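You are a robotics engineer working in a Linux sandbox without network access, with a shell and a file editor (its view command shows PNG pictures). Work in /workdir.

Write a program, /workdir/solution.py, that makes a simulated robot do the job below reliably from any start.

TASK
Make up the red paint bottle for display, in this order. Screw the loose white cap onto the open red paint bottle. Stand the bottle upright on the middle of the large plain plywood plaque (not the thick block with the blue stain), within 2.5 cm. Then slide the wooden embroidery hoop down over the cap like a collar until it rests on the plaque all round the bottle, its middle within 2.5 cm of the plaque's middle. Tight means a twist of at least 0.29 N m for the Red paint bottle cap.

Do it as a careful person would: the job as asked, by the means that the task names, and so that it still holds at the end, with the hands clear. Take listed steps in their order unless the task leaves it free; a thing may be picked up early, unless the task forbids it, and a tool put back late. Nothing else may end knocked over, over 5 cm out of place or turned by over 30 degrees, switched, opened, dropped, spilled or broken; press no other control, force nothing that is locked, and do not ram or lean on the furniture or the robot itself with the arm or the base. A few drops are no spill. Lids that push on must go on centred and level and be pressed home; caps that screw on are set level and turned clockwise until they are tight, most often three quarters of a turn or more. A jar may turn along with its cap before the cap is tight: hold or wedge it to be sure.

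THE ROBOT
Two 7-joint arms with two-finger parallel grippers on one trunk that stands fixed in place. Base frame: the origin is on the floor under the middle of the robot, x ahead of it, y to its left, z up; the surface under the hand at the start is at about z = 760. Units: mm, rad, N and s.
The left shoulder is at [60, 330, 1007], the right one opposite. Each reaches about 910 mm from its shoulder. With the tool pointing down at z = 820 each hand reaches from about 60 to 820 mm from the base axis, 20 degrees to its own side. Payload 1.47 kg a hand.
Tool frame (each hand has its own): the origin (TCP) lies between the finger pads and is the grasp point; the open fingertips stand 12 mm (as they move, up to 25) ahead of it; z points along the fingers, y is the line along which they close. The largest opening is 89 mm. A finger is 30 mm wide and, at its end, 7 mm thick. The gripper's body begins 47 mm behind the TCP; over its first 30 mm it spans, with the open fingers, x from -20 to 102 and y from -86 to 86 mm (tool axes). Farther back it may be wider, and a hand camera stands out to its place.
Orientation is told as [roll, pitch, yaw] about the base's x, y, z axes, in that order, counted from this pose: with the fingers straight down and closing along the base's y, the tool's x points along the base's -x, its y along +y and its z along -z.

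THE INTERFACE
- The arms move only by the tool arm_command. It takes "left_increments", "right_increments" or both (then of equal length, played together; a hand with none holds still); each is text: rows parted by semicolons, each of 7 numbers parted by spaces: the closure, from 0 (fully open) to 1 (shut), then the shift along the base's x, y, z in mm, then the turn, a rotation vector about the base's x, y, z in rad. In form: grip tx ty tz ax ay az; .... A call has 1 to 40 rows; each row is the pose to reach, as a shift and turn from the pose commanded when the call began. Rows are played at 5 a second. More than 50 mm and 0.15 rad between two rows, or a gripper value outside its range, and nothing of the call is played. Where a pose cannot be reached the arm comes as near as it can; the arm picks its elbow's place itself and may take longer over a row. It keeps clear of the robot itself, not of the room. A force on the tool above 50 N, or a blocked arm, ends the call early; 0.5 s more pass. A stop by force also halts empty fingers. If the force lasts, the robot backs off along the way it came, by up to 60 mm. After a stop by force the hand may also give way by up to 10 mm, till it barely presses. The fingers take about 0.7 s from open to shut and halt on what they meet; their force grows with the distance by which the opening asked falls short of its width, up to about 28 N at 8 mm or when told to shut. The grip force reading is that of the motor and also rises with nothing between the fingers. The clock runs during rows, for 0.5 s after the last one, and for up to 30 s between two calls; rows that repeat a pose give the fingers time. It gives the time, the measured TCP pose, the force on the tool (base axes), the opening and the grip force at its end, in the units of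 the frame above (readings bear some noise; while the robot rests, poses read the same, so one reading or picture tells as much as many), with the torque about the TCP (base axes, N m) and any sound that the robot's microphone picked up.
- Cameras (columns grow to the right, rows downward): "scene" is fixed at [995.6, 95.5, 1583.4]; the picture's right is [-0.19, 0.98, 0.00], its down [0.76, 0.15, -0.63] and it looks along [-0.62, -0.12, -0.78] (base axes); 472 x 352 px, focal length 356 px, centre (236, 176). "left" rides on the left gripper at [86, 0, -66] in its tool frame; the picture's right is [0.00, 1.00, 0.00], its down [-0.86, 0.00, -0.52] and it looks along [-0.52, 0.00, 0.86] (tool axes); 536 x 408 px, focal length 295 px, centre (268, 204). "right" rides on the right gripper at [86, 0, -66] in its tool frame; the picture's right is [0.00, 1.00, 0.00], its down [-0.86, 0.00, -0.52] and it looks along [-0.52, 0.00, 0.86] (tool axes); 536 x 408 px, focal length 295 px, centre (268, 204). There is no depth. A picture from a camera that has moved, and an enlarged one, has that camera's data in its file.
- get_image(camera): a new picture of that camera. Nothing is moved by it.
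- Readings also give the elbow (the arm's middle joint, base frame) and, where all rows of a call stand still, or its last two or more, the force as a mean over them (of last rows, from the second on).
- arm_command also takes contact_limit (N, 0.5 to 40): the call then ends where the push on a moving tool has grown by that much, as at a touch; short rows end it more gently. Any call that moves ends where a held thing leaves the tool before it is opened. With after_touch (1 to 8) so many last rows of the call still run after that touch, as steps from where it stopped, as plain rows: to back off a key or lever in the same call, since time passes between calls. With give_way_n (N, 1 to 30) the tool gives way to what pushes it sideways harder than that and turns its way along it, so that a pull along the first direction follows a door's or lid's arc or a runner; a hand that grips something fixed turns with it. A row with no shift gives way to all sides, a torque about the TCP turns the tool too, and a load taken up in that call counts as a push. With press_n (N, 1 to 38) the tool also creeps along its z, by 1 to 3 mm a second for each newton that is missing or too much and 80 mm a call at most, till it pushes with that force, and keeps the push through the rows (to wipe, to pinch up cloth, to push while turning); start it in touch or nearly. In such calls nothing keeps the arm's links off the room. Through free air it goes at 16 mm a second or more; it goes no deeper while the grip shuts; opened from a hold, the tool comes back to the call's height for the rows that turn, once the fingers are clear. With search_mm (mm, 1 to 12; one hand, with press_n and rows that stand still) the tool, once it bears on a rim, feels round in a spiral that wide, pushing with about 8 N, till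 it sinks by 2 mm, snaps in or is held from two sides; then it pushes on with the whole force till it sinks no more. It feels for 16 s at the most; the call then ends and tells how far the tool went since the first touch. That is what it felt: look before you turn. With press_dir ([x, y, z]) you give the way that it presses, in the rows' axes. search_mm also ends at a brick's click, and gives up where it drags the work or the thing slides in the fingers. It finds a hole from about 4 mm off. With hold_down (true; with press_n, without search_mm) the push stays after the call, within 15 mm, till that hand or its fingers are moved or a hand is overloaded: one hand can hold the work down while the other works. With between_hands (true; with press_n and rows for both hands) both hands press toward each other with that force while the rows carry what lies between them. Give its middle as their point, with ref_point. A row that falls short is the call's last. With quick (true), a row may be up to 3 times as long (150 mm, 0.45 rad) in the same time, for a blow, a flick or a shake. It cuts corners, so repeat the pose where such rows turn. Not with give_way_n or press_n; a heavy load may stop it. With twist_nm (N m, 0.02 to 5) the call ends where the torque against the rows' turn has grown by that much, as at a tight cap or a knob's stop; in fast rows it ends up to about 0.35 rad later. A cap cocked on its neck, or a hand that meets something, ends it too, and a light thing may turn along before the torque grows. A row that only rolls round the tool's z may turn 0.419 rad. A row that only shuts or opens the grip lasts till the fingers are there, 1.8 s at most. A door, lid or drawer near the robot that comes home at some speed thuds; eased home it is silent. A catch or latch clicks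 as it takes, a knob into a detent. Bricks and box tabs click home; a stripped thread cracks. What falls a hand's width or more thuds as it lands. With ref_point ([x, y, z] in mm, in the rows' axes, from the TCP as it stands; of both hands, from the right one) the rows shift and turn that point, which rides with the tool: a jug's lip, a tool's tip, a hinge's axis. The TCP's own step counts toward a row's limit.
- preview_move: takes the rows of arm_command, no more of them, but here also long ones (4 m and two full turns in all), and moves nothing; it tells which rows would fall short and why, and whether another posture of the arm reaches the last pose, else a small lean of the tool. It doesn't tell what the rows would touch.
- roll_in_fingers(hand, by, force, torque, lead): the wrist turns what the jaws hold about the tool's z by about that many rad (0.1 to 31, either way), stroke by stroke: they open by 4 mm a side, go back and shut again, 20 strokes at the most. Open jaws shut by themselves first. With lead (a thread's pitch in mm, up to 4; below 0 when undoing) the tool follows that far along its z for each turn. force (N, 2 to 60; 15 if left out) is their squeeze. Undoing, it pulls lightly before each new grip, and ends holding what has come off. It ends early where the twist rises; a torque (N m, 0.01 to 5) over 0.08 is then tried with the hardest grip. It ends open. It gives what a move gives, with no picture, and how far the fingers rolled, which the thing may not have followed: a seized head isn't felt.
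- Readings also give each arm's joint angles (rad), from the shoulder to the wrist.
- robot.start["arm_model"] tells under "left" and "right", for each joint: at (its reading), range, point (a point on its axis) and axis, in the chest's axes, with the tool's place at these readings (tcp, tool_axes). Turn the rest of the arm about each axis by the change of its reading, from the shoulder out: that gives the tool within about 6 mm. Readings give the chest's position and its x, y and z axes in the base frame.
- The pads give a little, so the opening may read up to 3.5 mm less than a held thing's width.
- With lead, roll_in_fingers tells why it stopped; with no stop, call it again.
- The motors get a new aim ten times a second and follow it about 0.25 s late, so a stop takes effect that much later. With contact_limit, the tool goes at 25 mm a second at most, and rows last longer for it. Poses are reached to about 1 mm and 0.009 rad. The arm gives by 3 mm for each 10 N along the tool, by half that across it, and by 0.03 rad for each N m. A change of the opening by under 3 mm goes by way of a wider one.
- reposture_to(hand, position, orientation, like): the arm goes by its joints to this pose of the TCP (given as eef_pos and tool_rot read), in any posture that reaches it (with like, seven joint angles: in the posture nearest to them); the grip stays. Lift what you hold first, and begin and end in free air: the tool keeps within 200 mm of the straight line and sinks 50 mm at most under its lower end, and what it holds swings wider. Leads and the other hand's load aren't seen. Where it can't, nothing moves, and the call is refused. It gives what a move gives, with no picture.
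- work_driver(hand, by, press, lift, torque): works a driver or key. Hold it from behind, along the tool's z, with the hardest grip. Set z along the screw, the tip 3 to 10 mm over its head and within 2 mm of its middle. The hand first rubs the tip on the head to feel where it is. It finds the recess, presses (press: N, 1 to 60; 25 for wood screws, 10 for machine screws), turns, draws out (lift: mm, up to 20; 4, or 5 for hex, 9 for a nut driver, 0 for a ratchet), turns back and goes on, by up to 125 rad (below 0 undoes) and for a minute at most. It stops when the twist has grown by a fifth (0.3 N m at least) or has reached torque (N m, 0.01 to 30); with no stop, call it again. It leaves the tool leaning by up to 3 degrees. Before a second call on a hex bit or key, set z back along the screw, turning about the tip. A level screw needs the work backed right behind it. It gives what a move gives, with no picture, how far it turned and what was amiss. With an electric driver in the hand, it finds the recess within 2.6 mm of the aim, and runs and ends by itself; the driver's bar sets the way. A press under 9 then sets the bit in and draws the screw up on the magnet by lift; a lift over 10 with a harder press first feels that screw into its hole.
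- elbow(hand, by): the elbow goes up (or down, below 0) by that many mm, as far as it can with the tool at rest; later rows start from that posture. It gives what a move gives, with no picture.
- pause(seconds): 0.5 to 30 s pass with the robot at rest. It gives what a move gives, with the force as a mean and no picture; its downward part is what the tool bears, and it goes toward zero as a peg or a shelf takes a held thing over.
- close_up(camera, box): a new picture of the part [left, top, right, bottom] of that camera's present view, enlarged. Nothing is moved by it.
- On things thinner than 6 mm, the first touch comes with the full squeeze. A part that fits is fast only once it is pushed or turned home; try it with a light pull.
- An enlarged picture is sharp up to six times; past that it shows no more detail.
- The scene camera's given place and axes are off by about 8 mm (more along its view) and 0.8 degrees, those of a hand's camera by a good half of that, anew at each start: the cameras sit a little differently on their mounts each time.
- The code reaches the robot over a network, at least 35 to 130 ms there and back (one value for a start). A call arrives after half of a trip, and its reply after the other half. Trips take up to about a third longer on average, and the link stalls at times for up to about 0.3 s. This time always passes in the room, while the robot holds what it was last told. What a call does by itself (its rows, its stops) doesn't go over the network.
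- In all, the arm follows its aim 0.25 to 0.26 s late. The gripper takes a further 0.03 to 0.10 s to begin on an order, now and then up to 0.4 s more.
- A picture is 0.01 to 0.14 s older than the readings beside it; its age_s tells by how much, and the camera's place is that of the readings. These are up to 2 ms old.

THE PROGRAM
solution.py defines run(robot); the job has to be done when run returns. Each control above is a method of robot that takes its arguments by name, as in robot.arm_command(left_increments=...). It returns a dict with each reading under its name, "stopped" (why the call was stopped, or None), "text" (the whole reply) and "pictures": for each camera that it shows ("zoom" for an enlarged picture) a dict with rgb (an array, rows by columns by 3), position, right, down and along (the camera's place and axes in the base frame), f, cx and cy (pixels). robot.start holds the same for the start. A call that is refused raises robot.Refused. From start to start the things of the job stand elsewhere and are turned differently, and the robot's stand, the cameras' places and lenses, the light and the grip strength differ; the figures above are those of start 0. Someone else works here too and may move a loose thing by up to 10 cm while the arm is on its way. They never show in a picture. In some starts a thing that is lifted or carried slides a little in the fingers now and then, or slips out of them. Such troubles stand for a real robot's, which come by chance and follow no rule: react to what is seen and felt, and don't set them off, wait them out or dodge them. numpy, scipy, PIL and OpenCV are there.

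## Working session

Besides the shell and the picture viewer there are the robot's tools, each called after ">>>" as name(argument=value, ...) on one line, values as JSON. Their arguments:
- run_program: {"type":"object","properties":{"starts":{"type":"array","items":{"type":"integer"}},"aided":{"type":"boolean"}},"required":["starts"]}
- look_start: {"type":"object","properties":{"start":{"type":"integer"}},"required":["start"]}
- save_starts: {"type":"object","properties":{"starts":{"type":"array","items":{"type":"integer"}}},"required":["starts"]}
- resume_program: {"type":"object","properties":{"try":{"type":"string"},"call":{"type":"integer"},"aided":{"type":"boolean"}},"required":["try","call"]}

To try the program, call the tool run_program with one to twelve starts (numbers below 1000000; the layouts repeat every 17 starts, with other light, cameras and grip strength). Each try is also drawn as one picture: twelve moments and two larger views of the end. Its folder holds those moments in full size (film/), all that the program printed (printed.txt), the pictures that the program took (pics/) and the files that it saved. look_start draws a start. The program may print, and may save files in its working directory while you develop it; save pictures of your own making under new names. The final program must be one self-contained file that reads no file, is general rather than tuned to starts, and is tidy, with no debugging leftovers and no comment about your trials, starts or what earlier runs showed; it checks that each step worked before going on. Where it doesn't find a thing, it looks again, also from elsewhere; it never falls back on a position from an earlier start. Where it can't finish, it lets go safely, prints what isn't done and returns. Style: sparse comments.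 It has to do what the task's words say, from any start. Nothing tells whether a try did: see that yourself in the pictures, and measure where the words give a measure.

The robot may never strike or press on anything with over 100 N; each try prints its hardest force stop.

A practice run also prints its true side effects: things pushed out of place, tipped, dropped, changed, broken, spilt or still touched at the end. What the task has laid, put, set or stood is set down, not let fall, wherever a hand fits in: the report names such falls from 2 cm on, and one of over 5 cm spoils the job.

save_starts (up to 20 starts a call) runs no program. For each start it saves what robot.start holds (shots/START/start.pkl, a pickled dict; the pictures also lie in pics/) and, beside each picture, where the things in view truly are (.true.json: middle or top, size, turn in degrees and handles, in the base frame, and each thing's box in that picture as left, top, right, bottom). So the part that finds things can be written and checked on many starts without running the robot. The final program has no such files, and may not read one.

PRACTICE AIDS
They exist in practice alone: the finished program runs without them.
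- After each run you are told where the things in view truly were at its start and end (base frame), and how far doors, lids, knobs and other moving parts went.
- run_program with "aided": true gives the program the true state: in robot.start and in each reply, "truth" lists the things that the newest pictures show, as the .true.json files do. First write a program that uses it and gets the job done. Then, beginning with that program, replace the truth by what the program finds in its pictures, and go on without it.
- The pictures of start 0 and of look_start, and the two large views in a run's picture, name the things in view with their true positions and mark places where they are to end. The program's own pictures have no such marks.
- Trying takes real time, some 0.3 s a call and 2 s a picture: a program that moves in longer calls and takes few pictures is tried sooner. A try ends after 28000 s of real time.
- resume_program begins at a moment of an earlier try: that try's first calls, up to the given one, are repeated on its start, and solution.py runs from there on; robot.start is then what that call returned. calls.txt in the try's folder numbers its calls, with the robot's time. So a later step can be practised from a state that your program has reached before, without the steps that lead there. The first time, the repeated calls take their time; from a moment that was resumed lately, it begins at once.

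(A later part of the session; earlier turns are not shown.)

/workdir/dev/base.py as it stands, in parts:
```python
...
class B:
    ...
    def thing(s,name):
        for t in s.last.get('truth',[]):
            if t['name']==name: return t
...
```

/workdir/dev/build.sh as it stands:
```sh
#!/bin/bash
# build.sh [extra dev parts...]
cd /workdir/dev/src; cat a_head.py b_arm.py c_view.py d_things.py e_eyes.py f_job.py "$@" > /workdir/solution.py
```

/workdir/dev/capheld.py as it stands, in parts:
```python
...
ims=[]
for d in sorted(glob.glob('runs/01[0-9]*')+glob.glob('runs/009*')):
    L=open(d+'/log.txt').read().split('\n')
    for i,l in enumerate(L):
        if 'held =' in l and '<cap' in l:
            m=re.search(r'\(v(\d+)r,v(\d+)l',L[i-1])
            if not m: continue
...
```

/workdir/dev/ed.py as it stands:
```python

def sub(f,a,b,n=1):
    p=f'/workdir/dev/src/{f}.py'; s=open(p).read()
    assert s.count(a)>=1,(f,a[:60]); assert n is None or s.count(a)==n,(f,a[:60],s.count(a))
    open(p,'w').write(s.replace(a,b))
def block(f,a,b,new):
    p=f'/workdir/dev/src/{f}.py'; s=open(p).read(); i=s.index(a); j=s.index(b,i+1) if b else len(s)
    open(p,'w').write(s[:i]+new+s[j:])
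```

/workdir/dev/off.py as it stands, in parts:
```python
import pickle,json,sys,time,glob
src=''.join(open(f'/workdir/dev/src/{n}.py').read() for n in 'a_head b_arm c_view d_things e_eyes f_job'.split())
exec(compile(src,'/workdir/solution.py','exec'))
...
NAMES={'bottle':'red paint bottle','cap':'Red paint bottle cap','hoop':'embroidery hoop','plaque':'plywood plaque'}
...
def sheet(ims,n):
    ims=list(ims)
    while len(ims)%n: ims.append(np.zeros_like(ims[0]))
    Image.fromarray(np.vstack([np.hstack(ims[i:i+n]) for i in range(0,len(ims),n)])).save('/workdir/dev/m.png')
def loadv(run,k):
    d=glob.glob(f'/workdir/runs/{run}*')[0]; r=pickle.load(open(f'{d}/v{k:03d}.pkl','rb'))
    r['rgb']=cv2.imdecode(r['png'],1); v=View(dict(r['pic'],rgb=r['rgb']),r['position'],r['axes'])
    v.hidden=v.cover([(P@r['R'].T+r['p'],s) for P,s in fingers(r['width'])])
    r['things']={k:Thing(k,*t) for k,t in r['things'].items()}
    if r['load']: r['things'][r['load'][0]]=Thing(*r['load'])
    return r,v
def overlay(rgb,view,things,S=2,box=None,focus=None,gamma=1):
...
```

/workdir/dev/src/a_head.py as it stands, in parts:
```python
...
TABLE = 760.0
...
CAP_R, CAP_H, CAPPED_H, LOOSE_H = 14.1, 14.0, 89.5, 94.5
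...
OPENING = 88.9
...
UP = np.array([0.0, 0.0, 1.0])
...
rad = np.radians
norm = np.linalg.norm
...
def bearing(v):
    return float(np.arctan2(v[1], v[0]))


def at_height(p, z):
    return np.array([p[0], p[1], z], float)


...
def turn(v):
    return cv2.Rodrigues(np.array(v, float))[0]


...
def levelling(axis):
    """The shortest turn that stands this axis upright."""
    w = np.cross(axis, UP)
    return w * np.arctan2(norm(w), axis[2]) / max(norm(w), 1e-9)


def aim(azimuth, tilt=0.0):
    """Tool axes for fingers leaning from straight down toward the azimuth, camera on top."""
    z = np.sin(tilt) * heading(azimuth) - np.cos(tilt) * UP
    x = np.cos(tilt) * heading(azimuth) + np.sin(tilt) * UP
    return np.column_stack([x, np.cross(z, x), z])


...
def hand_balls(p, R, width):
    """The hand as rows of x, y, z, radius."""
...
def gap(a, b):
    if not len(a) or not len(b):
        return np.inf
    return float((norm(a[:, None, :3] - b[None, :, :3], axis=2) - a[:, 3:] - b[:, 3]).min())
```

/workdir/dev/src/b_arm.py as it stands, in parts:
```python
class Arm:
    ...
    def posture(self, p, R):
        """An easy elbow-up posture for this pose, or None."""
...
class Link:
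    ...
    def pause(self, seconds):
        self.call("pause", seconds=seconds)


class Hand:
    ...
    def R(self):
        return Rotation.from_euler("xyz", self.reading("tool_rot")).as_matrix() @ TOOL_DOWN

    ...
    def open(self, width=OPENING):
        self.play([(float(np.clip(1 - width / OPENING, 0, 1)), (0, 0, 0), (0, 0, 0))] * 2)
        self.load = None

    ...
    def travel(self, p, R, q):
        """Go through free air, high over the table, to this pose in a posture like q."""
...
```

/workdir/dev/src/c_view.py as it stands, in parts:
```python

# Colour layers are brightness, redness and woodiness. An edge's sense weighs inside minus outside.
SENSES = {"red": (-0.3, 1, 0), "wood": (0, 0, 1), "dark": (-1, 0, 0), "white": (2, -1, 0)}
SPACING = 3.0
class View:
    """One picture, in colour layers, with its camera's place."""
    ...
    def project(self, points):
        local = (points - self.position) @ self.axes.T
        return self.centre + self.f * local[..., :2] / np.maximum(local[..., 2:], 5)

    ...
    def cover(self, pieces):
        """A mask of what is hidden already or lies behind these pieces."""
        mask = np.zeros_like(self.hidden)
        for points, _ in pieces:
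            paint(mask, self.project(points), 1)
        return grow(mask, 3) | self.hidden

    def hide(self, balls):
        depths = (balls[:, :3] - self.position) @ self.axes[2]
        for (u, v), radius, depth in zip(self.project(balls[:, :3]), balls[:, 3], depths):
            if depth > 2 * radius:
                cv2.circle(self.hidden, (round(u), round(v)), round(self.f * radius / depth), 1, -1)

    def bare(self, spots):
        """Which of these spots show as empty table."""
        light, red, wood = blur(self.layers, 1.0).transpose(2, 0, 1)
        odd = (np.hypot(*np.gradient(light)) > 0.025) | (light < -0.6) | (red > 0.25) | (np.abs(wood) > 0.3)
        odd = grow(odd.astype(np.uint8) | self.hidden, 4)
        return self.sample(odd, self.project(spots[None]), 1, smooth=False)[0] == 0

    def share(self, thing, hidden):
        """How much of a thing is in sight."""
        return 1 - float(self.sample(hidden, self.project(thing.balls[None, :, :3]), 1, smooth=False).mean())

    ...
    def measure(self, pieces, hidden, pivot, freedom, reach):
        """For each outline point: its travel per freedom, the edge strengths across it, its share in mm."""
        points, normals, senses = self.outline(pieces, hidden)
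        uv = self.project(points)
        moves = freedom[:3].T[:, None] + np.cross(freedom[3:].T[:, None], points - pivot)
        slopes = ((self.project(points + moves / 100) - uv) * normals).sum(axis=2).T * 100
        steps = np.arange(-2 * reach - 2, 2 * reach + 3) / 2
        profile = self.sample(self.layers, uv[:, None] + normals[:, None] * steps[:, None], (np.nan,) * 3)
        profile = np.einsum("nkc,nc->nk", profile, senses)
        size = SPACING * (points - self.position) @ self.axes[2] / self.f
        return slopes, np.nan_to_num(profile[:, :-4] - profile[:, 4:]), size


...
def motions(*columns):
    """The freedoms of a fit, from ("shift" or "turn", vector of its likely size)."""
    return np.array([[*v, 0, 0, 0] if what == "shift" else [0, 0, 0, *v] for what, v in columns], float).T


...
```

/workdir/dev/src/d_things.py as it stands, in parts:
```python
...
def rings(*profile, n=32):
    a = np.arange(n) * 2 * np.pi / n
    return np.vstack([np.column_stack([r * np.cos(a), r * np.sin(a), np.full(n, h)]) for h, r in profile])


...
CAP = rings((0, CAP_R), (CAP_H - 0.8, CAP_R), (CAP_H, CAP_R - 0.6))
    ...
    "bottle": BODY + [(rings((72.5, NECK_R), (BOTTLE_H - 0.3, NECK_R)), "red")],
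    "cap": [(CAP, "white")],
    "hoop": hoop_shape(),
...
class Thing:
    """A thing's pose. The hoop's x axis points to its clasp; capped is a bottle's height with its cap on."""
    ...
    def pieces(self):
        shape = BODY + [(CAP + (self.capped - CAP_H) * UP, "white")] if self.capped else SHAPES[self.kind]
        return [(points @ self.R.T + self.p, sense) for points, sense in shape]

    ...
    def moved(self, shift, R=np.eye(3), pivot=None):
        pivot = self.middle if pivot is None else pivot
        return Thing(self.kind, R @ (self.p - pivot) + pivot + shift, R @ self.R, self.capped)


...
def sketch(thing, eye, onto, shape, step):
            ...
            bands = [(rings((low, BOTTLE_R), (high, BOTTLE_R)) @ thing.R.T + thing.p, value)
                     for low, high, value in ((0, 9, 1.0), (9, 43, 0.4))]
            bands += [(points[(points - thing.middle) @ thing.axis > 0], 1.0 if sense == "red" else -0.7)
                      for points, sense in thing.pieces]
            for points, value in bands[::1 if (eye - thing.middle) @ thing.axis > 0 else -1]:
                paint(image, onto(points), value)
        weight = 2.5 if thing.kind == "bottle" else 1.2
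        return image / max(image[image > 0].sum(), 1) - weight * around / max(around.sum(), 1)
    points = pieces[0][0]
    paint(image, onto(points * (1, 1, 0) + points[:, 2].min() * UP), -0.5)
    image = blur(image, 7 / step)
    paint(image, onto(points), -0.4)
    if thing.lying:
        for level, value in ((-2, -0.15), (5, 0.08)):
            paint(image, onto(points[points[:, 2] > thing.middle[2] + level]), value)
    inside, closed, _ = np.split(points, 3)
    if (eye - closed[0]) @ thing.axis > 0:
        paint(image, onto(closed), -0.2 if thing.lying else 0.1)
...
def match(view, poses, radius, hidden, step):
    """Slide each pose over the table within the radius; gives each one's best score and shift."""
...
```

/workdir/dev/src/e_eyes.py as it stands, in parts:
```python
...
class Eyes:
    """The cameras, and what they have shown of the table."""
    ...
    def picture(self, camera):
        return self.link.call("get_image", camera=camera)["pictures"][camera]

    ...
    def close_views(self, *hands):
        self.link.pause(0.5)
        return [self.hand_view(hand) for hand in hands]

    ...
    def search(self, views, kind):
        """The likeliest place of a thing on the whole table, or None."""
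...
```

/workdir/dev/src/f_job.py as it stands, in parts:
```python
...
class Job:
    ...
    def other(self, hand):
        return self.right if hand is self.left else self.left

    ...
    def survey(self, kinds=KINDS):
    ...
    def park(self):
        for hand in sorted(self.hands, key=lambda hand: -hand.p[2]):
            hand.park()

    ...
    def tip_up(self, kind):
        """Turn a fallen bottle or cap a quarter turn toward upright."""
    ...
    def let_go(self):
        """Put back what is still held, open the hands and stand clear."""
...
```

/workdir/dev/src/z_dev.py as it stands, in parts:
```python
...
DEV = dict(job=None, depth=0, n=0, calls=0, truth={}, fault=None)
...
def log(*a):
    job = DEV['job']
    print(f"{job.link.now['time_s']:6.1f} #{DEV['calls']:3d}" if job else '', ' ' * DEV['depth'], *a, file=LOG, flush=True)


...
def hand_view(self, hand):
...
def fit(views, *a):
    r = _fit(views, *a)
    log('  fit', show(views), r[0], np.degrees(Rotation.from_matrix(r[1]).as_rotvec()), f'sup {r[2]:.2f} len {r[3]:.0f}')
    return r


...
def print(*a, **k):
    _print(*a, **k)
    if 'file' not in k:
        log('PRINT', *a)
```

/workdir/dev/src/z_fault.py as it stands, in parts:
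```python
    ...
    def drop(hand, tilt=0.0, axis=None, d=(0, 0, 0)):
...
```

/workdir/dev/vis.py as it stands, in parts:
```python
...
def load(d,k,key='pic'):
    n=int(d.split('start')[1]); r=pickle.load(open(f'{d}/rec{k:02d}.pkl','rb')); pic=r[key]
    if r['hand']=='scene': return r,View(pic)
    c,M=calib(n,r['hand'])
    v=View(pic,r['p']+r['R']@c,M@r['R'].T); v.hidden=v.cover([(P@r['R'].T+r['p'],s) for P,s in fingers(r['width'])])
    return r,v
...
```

View /workdir/dev/m.png

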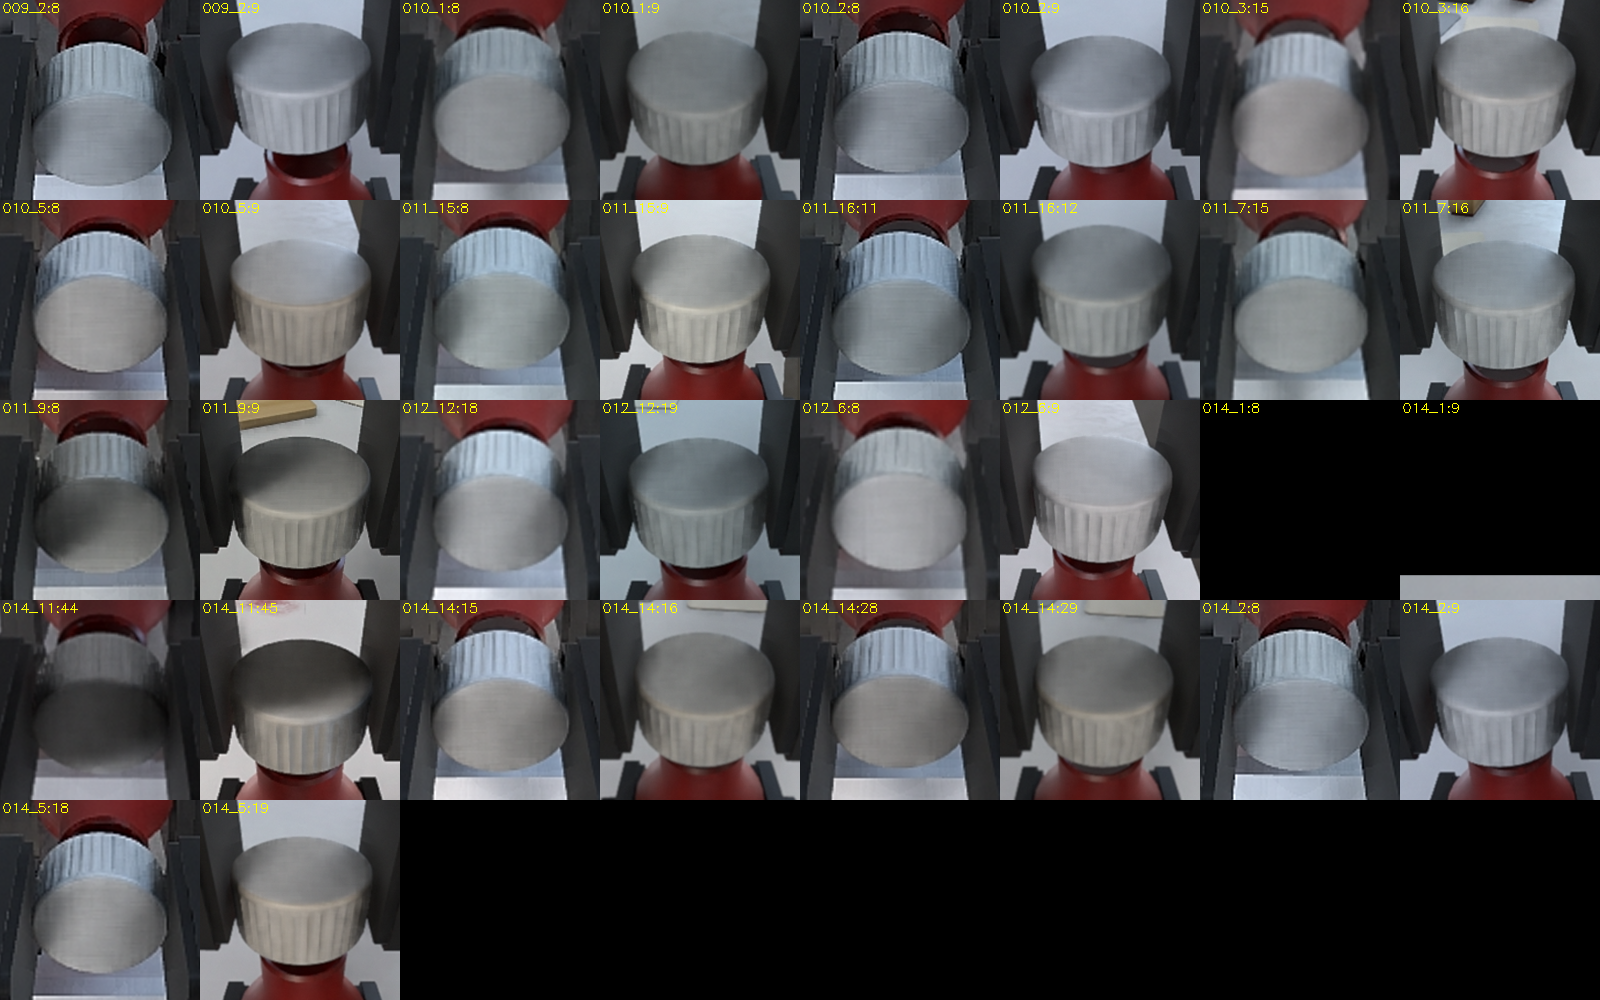

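```bash
cd /workdir; cat > dev/capset.py <<'E'
# data set of hand views with the cap resting on the table
exec(open('/workdir/dev/off.py').read())
import os
def truecap(t):
    c=np.array(t['centre'],float); tilt=t['tilt']
    if tilt<5: R=np.eye(3)
    elif tilt>175: R=turn((0,np.pi,0))
    elif abs(tilt-90)<5: R=turn(UP*rad(t['yaw']+90))@turn((0,np.pi/2,0))
    else: return None
    c[2]=TABLE+(CAP_R if abs(tilt-90)<5 else 7)
    return Thing('cap',c-7*R[:,2],R)
if __name__=='__main__':
    out=[];seen=set()
    for d in sorted(glob.glob('runs/0*')):
        for f in sorted(glob.glob(d+'/v*.pkl')):
            r=pickle.load(open(f,'rb')); t=r['truth'].get(NAMES['cap'])
            if not t or t['centre'][2]>780 or r['load']: continue
            cap=truecap(t)
            if cap is None: continue
            v=View.__new__(View); v.position,v.axes,v.f,v.centre=r['position'],r['axes'],r['pic']['f'],np.array([r['pic']['cx'],r['pic']['cy']])-.5
            u=v.project(cap.middle)
            if not(20<u[0]<516 and 20<u[1]<388) or (cap.middle-v.position)@v.axes[2]<50: continue
            if any(k=='bottle' and x[2] for k,x in r['things'].items()): continue
            run=os.path.basename(d); key=(run.split('start')[1],t['tilt'],*np.round(cap.middle/10),*np.round(v.position/25),*np.round(v.axes[2]*4))
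            if key in seen: continue
            seen.add(key); k=int(f[-7:-4]); r,v=loadv(run,k)
            hid=v.cover([p for n,x in r['things'].items() if n in('bottle',) for p in x.pieces])
            if v.share(cap,hid)<.8: continue
            out.append((run,k,t['tilt'],round(norm(cap.middle-v.position))))
    pickle.dump(out,open('dev/capset.pkl','wb')); print(len(out), [(T,sum(1 for o in out if abs(o[2]-T)<6)) for T in (0,90,180)])
E
python dev/capset.py; cat > dev/capsheet.py <<'E'
__name__='x'
exec(open('/workdir/dev/capset.py').read())
S=pickle.load(open('dev/capset.pkl','rb'))
S.sort(key=lambda o:(round(o[2]/90),o[3]))
up=[o for o in S if o[2]<6]; S=up[::max(1,len(up)//44)][:44]+[o for o in S if o[2]>=6]
ims=[]
for run,k,T,D in S[:108]:
    r,v=loadv(run,k); cap=truecap(r['truth'][NAMES['cap']])
    big=Thing('cap',cap.p,cap.R)
    c=v.project(cap.middle); h=30*v.f/((cap.middle-v.position)@v.axes[2]); B=130
    im=cv2.warpAffine(r['rgb'],np.array([[2*h/B,0,c[0]-h],[0,2*h/B,c[1]-h]]),(B,B),flags=cv2.INTER_CUBIC|cv2.WARP_INVERSE_MAP)
    s=max(x for x,_ in match(v,[cap]+([cap.moved(0,turn(UP*np.pi))] if cap.lying else []),10,v.hidden,max(D/400,.7)))
    cv2.putText(im,f"{run[1:].replace('start','')}:{k} {D}",(2,10),0,.38,(255,255,0),1);cv2.putText(im,f"{s:.2f}",(2,125),0,.45,(255,0,0),1); ims.append(im)
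sheet(ims,12)
E
python dev/capsheet.py
```

```text
124 [(0, 105), (90, 14), (180, 5)]
```

View /workdir/dev/m.png

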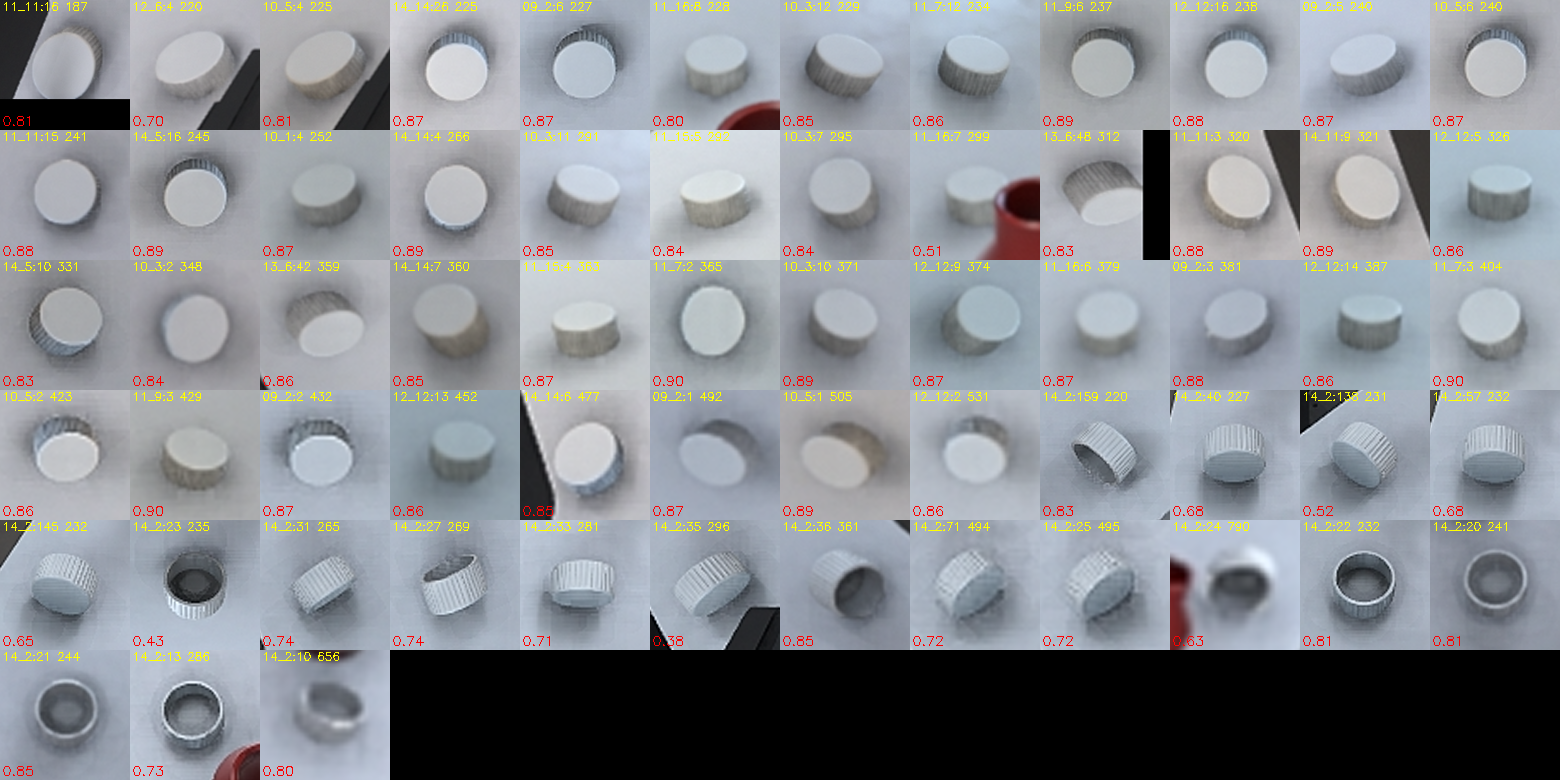

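```bash
cd /workdir; python - <<'E'
import sys; sys.path.insert(0,'dev')
from ed import *
sub('c_view','''# Colour layers are brightness, redness and woodiness. An edge's sense weighs inside minus outside.
SENSES = {"red": (-0.3, 1, 0), "wood": (0, 0, 1), "dark": (-1, 0, 0), "white": (2, -1, 0)}''',
'''# Colour layers are brightness, redness and woodiness. An edge's sense weighs inside minus outside;
# its last number weighs a step of either sign, for white parts, whose shade depends on the light.
SENSES = {"red": (-0.3, 1, 0, 0), "wood": (0, 0, 1, 0), "dark": (-1, 0, 0, 0),
          "white": (0, -0.5, 0, 1.5), "rim": (0, 0, 0, 1.5)}''')
sub('c_view','''        profile = np.einsum("nkc,nc->nk", profile, senses)
        size = SPACING * (points - self.position) @ self.axes[2] / self.f
        return slopes, np.nan_to_num(profile[:, :-4] - profile[:, 4:]), size''',
'''        drop = np.nan_to_num(profile[:, :-4] - profile[:, 4:])
        strength = np.einsum("nkc,nc->nk", np.dstack([drop, np.abs(drop[..., 0])]), senses)
        return slopes, strength, SPACING * (points - self.position) @ self.axes[2] / self.f''')
sub('d_things','''"cap": [(CAP, "white")],''','''"cap": [(CAP, "white"), (rings((0, CAP_R)), "rim"), (rings((CAP_H - 0.2, CAP_R - 0.2)), "rim")],''')
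sub('d_things','''    points = pieces[0][0]
''','''    points = thing.pieces[0][0]
''')
E
cat > dev/heldtest.py <<'E'
exec(open('/workdir/dev/off.py').read())
import re,os
rng=np.random.default_rng(0); E=[]
for d in sorted(glob.glob('runs/01[0-9]*')+glob.glob('runs/009*')+glob.glob('runs/0[2-9]*')):
    L=open(d+'/log.txt').read().split('\n'); run=os.path.basename(d)
    for i,l in enumerate(L):
        if 'held =' in l and '<cap' in l:
            m=re.search(r'\(v(\d+)r,v(\d+)l',L[i-1])
            if not m: continue
            (r,v),(r2,v2)=[loadv(run,int(k)) for k in m.groups()]
            if r['load'] is None: continue
            t=r2['truth'][NAMES['cap']]; c=np.array(t['centre'],float); cap=r['things']['cap']
            if norm(cap.middle-c)>20: continue
            across=r['R'][:,1]; ahead=np.cross(UP,across)
            freedom = [("shift", 2.5 * ahead), ("shift", 2 * UP), ("turn", rad(3) * across), ("shift", across)]
            o=[]
            for sh,tl in ((0,0),(3*ahead,0),(-3*ahead+2*UP,0),(-3*UP,0),(0,10),(0,-10)):
                s=cap.moved(sh,turn(rad(tl)*across))
                shift,R,sup,ln=fit([v,v2],[0*v.hidden]*2,s.pieces,s.middle,motions(*freedom)); n=s.moved(shift,R)
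                e=n.p-(c-7*UP); o.append([e@ahead,e@across,e[2],np.degrees(levelling(n.axis)@across),sup])
            o=np.array(o); E.append(o)
            if len(sys.argv)>1: print(run[1:].replace('start',''),'T',t['tilt'],o[0],'spread',np.ptp(o,axis=0))
E=np.array(E); print(len(E),'mean',E.mean((0,1)),'sd',E.std((0,1)),'maxabs',np.abs(E).max((0,1)),'minsup',E[...,4].min(0))
E
python dev/heldtest.py v
```

```text
09_2 T 0 [-0.2  -0.63  0.05  1.42  0.95] spread [0.02 0.01 0.01 0.12 0.  ]
10_1 T 0 [ 0.58  0.09 -0.06  1.28  0.87] spread [0.32 0.06 0.12 3.27 0.04]
10_2 T 1 [0.07 0.41 0.06 1.37 0.94] spread [0.28 0.12 0.36 2.6  0.01]
10_3 T 0 [ 0.49  0.83 -0.89  1.08  0.88] spread [0.03 0.03 0.02 0.22 0.02]
10_5 T 1 [ 0.23  0.37 -0.08  1.53  0.95] spread [0.27 0.04 0.21 2.71 0.02]
11_15 T 0 [ 0.27  0.11 -0.22  1.79  0.93] spread [0.04 0.15 0.2  2.1  0.04]
11_16 T 1 [ 0.42  0.46 -0.02  2.05  0.96] spread [0.02 0.08 0.19 2.16 0.02]
11_7 T 1 [ 0.12  0.48 -0.99 -0.39  0.96] spread [0.14 0.04 0.24 2.32 0.01]
11_9 T 0 [ 0.07 -0.25 -0.48 -0.67  0.98] spread [0.11 0.01 0.26 3.01 0.08]
12_12 T 0 [ 0.63 -0.17 -0.14  0.72  0.94] spread [0.03 0.01 0.01 0.2  0.03]
12_6 T 1 [ 0.11  0.88 -0.08  0.37  0.93] spread [0.33 0.03 0.19 2.74 0.01]
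14_11 T 0 [ 0.7   0.09 -0.86 -1.43  0.95] spread [0.48 0.03 0.38 3.13 0.04]
14_14 T 0 [ 0.21  0.41 -0.13  0.56  0.88] spread [0.31 0.06 0.26 2.66 0.05]
14_14 T 1 [-0.47  0.27 -0.1   1.61  0.92] spread [0.03 0.01 0.02 0.27 0.01]
14_2 T 0 [ 0.25  0.55 -0.75  1.43  0.94] spread [0.06 0.08 0.22 2.07 0.02]
14_5 T 0 [1.06 0.82 0.28 0.97 0.94] spread [0.06 0.01 0.02 0.14 0.02]
16 mean [ 0.29  0.29 -0.29  0.66  0.93] sd [0.36 0.4  0.36 1.12 0.03] maxabs [1.09 0.9  1.03 2.29 0.99] minsup [0.87 0.87 0.88 0.88 0.86 0.87]
```

```bash
cd /workdir; cat > dev/src/z_exp.py <<'E'


def run(robot):
    job = Job(robot)
    job.survey()
    eyes, things = job.eyes, job.things
    real = Eyes.locate
    rng = np.random.default_rng(int(robot.start['left_eef_pos'][0] * 10))
    rec = []

    def locate(self, view, kind):
        if kind != 'cap':
            return real(self, view, kind)
        c = np.array(DEV['truth'][NAMES['cap']]['centre'], float)
        things['cap'] = things['cap'].moved(at_height(c - things['cap'].middle, 0))
        return True
    Eyes.locate = locate

    def shots(label, n):
        cap = things['cap']
        def keep(view, name):
            rec.append(dict(label=label, cam=name, pic={k: x for k, x in DEV['pic'].items() if k != 'rgb'}, png=cv2.imencode('.png', DEV['pic']['rgb'])[1],
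                            position=view.position, axes=view.axes, hidden=np.packbits(view.hidden), truth=DEV['truth'][NAMES['cap']],
                            things={k: (t.p, t.R, t.capped) for k, t in things.items()}, bare=eyes.bare.copy()))
            pickle.dump(rec, open('caps.pkl', 'wb'))
        job.park()
        job.link.pause(.5)
        for hand in job.hands:
            v = eyes.hand_view(hand); v.hide(job.other(hand).balls); keep(v, 'park')
        v = View(eyes.picture('scene'))
        for hand in job.hands:
            v.hide(hand.balls)
        keep(v, 'scene')
        hand, k = job.right, 0
        for az in bearing(cap.p - hand.arm.shoulder) + np.linspace(-1.7, 1.7, n):
            tilt = rng.choice([0, .78, .96])
            R = aim(az, tilt)
            p = cap.p + 25 * UP - rng.uniform(120, 190) * R[:, 2] + np.r_[rng.normal(0, 15, 2), 0]
            q = hand.arm.posture(p, R)
            if q is None or gap(hand_balls(p, R, OPENING), things['bottle'].balls) < 15:
                continue
            hand.travel(p, R, q)
            keep(eyes.close_views(hand)[0], 'close')
        job.park()

    def tip():
        for _ in range(3):
            old = things['cap']
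            job.tip_up('cap')
            if abs(things['cap'].axis @ old.axis) < .5:
                return
    try:
        tip()
        shots('lying', 7)
        things['cap'] = things['cap'].moved(0, turn(UP * np.pi))
        tip()
        things['cap'] = things['cap'].moved(0, turn((np.pi, 0, 0)))
        shots('down', 4)
        tip()
        shots('lying', 6)
    except (Retry, GiveUp) as t:
        print(t)
        job.let_go()
    print(len(rec))
E
dev/build.sh z_dev.py z_exp.py
```

```text
(no output)
```

>>> run_program(starts=[0,4,9,11,13], aided=true)

```text
start 0: the program ran to its end; ended at 228 s after 158 calls; force stops 0; side effects: paint bottle/cap tipped; picture: runs/015_start0/film.png
truly, at the start (base frame, mm): red paint bottle middle [388.0, -155.0, 803.0], turned -30.0 degrees; plywood plaque middle [731.0, -62.0, 764.0], turned 101.0 degrees; embroidery hoop middle [457.0, 159.0, 765.0], turned 80.0 degrees; Red paint bottle cap middle [520.0, -150.0, 767.0], turned -90.0 degrees; cream mount board middle [650.0, -250.0, 761.0], turned -81.0 degrees; rubber stamp middle [640.0, -385.0, 774.0], turned -104.0 degrees
truly, at the end (base frame, mm): red paint bottle middle [388.0, -155.0, 803.0], turned -30.0 degrees; plywood plaque middle [731.0, -62.0, 764.0], turned 101.0 degrees; embroidery hoop middle [457.0, 159.0, 765.0], turned 80.0 degrees; rubber stamp middle [640.0, -385.0, 774.0], turned -104.0 degrees; plywood tag middle [650.0, -510.0, 762.0], turned -109.0 degrees; cream mount board middle [650.0, -250.0, 761.0], turned -81.0 degrees; charm organiser right clip middle [705.0, 591.0, 788.0], turned to -0.0 degrees (shut 0.0, open 100.0)
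truly, parts that move: charm organiser right clip turns from 0 (shut) to 100 (open) degrees: -0 at the start, -0 to -0 on the way, -0 at the end
24

start 4: the program ran to its end; ended at 274 s after 197 calls; force stops 0; side effects: none; picture: runs/015_start4/film.png
truly, at the start (base frame, mm): red paint bottle middle [474.0, -111.0, 803.0], turned 92.0 degrees; plywood plaque middle [629.0, 101.0, 764.0], turned -114.0 degrees; embroidery hoop middle [473.0, 322.0, 765.0], turned 72.0 degrees; Red paint bottle cap middle [520.0, -200.0, 767.0], turned -90.0 degrees; brad tin lid middle [756.0, 172.0, 777.0], turned -138.0 degrees; round brad tin middle [756.0, 172.0, 769.0], turned -138.0 degrees
truly, at the end (base frame, mm): red paint bottle middle [474.0, -111.0, 803.0], turned 92.0 degrees; plywood plaque middle [629.0, 101.0, 764.0], turned -114.0 degrees; embroidery hoop middle [473.0, 322.0, 765.0], turned 72.0 degrees; Red paint bottle cap middle [459.0, -255.0, 767.0], turned -166.0 degrees; rubber stamp middle [640.0, -435.0, 774.0], turned -104.0 degrees; plywood tag middle [650.0, -560.0, 762.0], turned -109.0 degrees; cream mount board middle [650.0, -300.0, 761.0], turned -81.0 degrees; charm organiser right clip middle [705.0, 541.0, 788.0], turned to -0.0 degrees (shut 0.0, open 100.0)
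truly, parts that move: charm organiser right clip turns from 0 (shut) to 100 (open) degrees: -0 at the start, -0 to -0 on the way, -0 at the end
21

start 9: the program ran to its end; ended at 226 s after 160 calls; force stops 0; side effects: paint bottle/cap tipped; picture: runs/015_start9/film.png
truly, at the start (base frame, mm): red paint bottle middle [575.0, 99.0, 803.0], turned -28.0 degrees; plywood plaque middle [808.0, -61.0, 764.0], turned -113.0 degrees; embroidery hoop middle [556.0, 252.0, 765.0], turned -19.0 degrees; Red paint bottle cap middle [620.0, -100.0, 767.0], turned -90.0 degrees; cream mount board middle [750.0, -200.0, 761.0], turned -81.0 degrees
truly, at the end (base frame, mm): red paint bottle middle [575.0, 99.0, 803.0], turned -28.0 degrees; plywood plaque middle [808.0, -61.0, 764.0], turned -113.0 degrees; embroidery hoop middle [556.0, 252.0, 765.0], turned -19.0 degrees
22

start 11: the program ran to its end; ended at 197 s after 136 calls; force stops 0; side effects: none; picture: runs/015_start11/film.png
truly, at the start (base frame, mm): red paint bottle middle [464.0, -23.0, 803.0], turned -13.0 degrees; plywood plaque middle [721.0, 14.0, 764.0], turned 1.0 degrees; embroidery hoop middle [409.0, 143.0, 765.0], turned 90.0 degrees; Red paint bottle cap middle [420.0, -100.0, 767.0], turned -90.0 degrees; cream mount board middle [550.0, -200.0, 761.0], turned -81.0 degrees; brad middle [650.0, 249.0, 768.0], turned 75.0 degrees; rubber stamp middle [540.0, -335.0, 774.0], turned -104.0 degrees; brad tin lid middle [656.0, 272.0, 777.0], turned -138.0 degrees; grey mount board middle [645.0, -200.0, 761.0], turned -97.0 degrees; round brad tin middle [656.0, 272.0, 769.0], turned -138.0 degrees; brad middle [664.0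, 249.0, 768.0], turned -69.0 degrees; ink pad middle [670.0, -335.0, 768.0], turned -90.0 degrees; airmail envelope pack middle [698.0, 365.0, 768.0], turned -156.0 degrees; leather offcut middle [751.0, -171.0, 761.0], turned -70.0 degrees; green brad card middle [726.0, 307.0, 763.0], turned -151.0 degrees; single brad card middle [753.0, 268.0, 762.0], turned -81.0 degrees
truly, at the end (base frame, mm): red paint bottle middle [464.0, -23.0, 803.0], turned -13.0 degrees; plywood plaque middle [721.0, 14.0, 764.0], turned 1.0 degrees; embroidery hoop middle [409.0, 143.0, 765.0], turned 90.0 degrees; rubber stamp middle [540.0, -335.0, 774.0], turned -104.0 degrees; plywood tag middle [550.0, -460.0, 762.0], turned -109.0 degrees; small plywood blank middle [660.0, -454.0, 778.0], turned -65.0 degrees; small plywood blank middle [662.0, -452.0, 770.0], turned -57.0 degrees; flower brad card middle [650.0, 519.0, 764.0], turned -90.0 degrees; ink pad middle [670.0, -335.0, 768.0], turned -90.0 degrees; metal letter card middle [697.0, 422.0, 774.0], turned -131.0 degrees; brad tin lid middle [656.0, 272.0, 777.0], turned -138.0 degrees; striped brad card middle [683.0, 480.0, 766.0], turned 127.0 degrees; cream mount board middle [550.0, -200.0, 761.0], turned -81.0 degrees; keepsake brad card middle [698.0, 415.0, 768.0], turned 80.0 degrees; airmail envelope pack middle [698.0, 365.0, 768.0], turned -156.0 degrees; round brad tin middle [656.0, 272.0, 769.0], turned -138.0 degrees
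truly, parts that move: charm organiser right clip turns from 0 (shut) to 100 (open) degrees: -0 at the start, -0 to -0 on the way, -0 at the end
19

start 13: the program ran to its end; ended at 231 s after 164 calls; force stops 0; side effects: none; picture: runs/015_start13/film.png
truly, at the start (base frame, mm): red paint bottle middle [551.0, 46.0, 803.0], turned -49.0 degrees; plywood plaque middle [752.0, -6.0, 764.0], turned 114.0 degrees; embroidery hoop middle [528.0, 196.0, 765.0], turned -88.0 degrees; Red paint bottle cap middle [520.0, -200.0, 767.0], turned -90.0 degrees; brad tin lid middle [756.0, 171.0, 777.0], turned -138.0 degrees; round brad tin middle [756.0, 171.0, 769.0], turned -138.0 degrees
truly, at the end (base frame, mm): red paint bottle middle [551.0, 46.0, 803.0], turned -49.0 degrees; plywood plaque middle [752.0, -6.0, 764.0], turned 114.0 degrees; embroidery hoop middle [528.0, 196.0, 765.0], turned -88.0 degrees; rubber stamp middle [640.0, -435.0, 774.0], turned -104.0 degrees; Red paint bottle cap middle [528.0, -213.0, 767.0], turned -85.0 degrees; plywood tag middle [650.0, -560.0, 762.0], turned -109.0 degrees; cream mount board middle [650.0, -300.0, 761.0], turned -81.0 degrees; charm organiser right clip middle [705.0, 541.0, 788.0], turned to -0.0 degrees (shut 0.0, open 100.0)
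truly, parts that move: charm organiser right clip turns from 0 (shut) to 100 (open) degrees: -0 at the start, -0 to -0 on the way, -0 at the end
25
```

```bash
cd /workdir; cat > dev/capdata.py <<'E'
__name__='x'
exec(open('/workdir/dev/capset.py').read())
def capdata():
    """yields tag, rgb, view, true cap (lying: axis sign unsure), things, cam, record"""
    for d in sorted(glob.glob('/workdir/runs/015*')):
        for i,r in enumerate(pickle.load(open(d+'/caps.pkl','rb'))):
            rgb=cv2.imdecode(r['png'],1); v=View(dict(r['pic'],rgb=rgb),r['position'],r['axes'])
            v.hidden=np.unpackbits(r['hidden'])[:v.hidden.size].reshape(v.hidden.shape)
            things={k:Thing(k,*t) for k,t in r['things'].items()}; cap=truecap(r['truth'])
            if cap is None: continue
            if cap.lying and cap.axis@things['cap'].axis<0: cap=cap.moved(0,turn(UP*np.pi))
            if v.share(cap,v.hidden)<.7: continue
            yield f"{d.split('start')[1]}:{i}",rgb,v,cap,things,r['cam'],r
    for run,k,T,D in pickle.load(open('/workdir/dev/capset.pkl','rb')):
        r,v=loadv(run,k); cap=truecap(r['truth'][NAMES['cap']])
        yield f"{run[1:].replace('start','')}:{k}",r['rgb'],v,cap,r['things'],'close' if D<340 else 'park',r
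def crop(rgb,v,cap,B=130,mm=30):
    c=v.project(cap.middle); h=mm*v.f/((cap.middle-v.position)@v.axes[2])
    return cv2.warpAffine(rgb,np.array([[2*h/B,0,c[0]-h],[0,2*h/B,c[1]-h]]),(B,B),flags=cv2.INTER_CUBIC|cv2.WARP_INVERSE_MAP)
E
cat > dev/t.py <<'E'
exec(open('/workdir/dev/capdata.py').read())
ims=[]
for tag,rgb,v,cap,things,cam,r in capdata():
    if '_' in tag: break
    im=crop(rgb,v,cap,120); D=norm(cap.middle-v.position)
    s=max(x for x,_ in match(v,[cap],12,v.hidden,max(D/400,.7)))
    cv2.putText(im,f"{tag} {D:.0f} {r['label'][0]}{r['truth']['tilt']}",(2,10),0,.36,(255,255,0),1);cv2.putText(im,f"{s:.2f}",(2,115),0,.45,(255,0,0),1); ims.append(im)
sheet(ims,13)
E
python dev/t.py
```

```text
(no output)
```

View /workdir/dev/m.png

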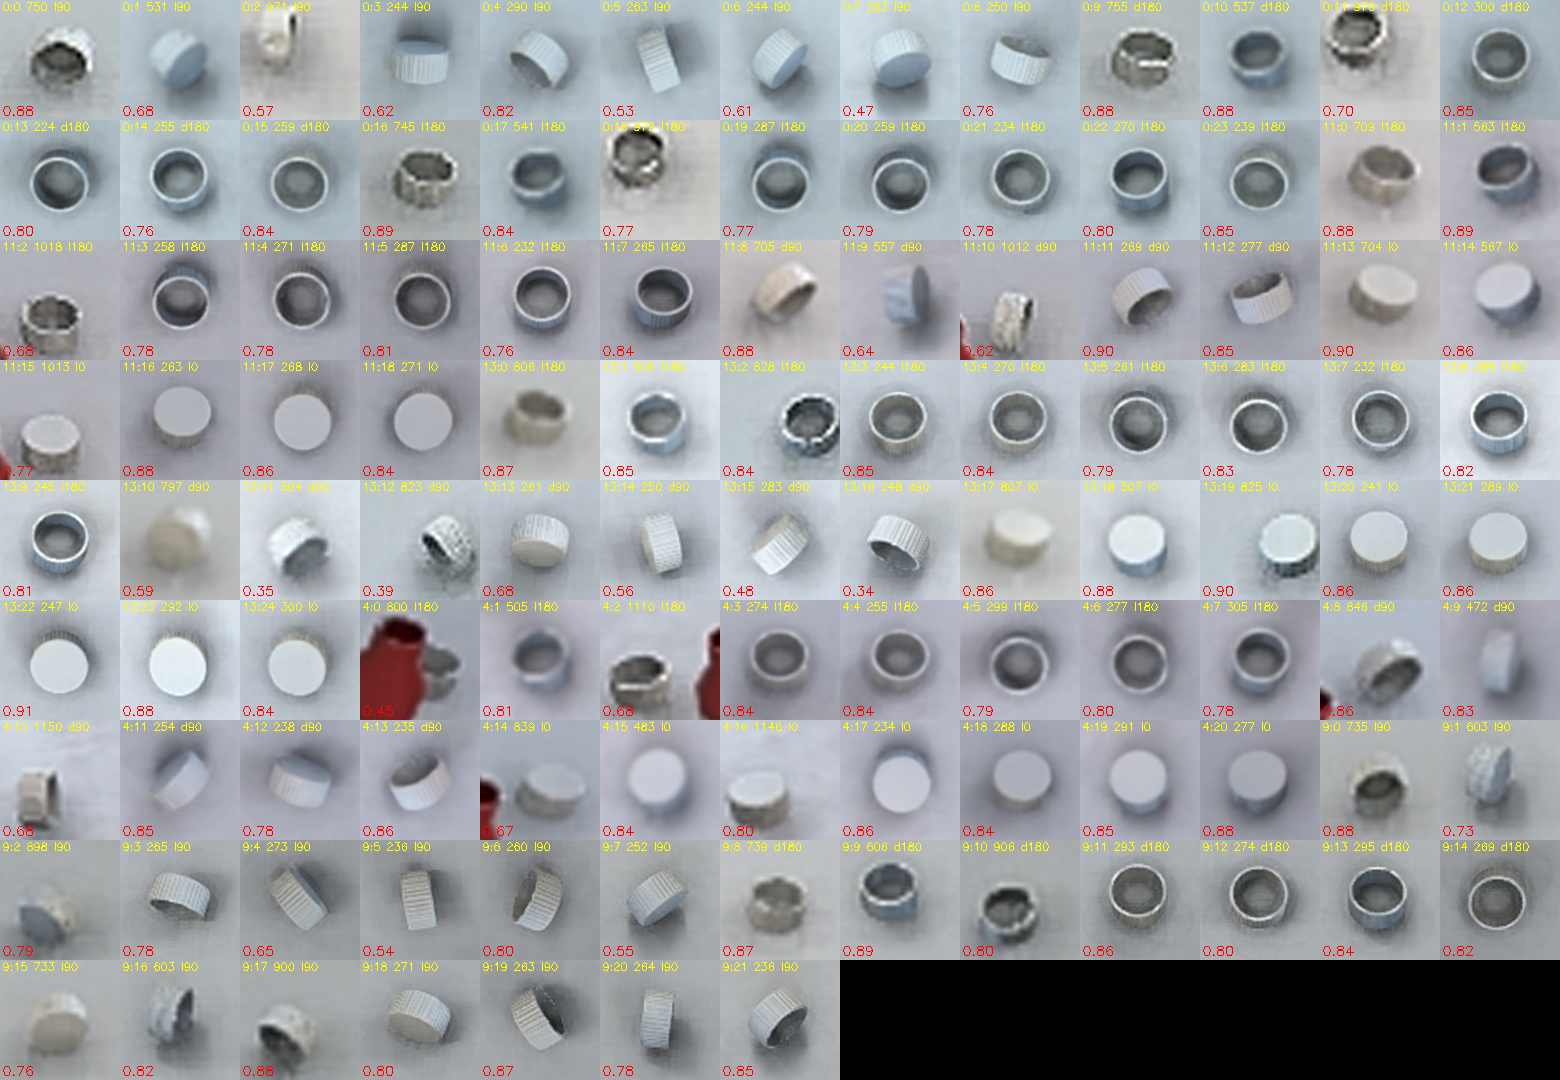

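```bash
cd /workdir; cat > dev/t.py <<'E'
exec(open('/workdir/dev/capdata.py').read())
# refine labels with edge fit, store compact samples
x,y,_=np.eye(3); out=[]; ims=[]
for tag,rgb,v,cap,things,cam,r in capdata():
    D=norm(cap.middle-v.position)
    if cap.lying and '_' not in tag: cap=things['cap'].moved(cap.middle-things['cap'].middle) if things['cap'].lying else cap
    if cap.lying and '_' in tag and cap.axis[1]>0: cap=cap.moved(0,turn(UP*np.pi))
    out.append((tag,cam,D,cap.p,cap.R))
    if cap.lying:
        fr=motions(('shift',2*x),('shift',2*y),('turn',rad(5)*UP))
        s,R,sup,ln=fit([v],[v.hidden],cap.pieces,cap.middle,fr); n=cap.moved(s,R)
        im=overlay(rgb,v,[n],4,box=130); cv2.putText(im,f"{tag} {sup:.2f}",(2,10),0,.4,(255,255,0),1)
        cv2.putText(im,f"{s[0]:.0f} {s[1]:.0f} {np.degrees(Rotation.from_matrix(R).as_rotvec()[2]):.0f} {'o' if (v.position-cap.p)@cap.axis<0 else 'c'}",(2,125),0,.4,(255,0,0),1); ims.append(im)
pickle.dump(out,open('dev/caplabels.pkl','wb')); sheet(ims,12)
E
python dev/t.py
```

```text
(no output)
```

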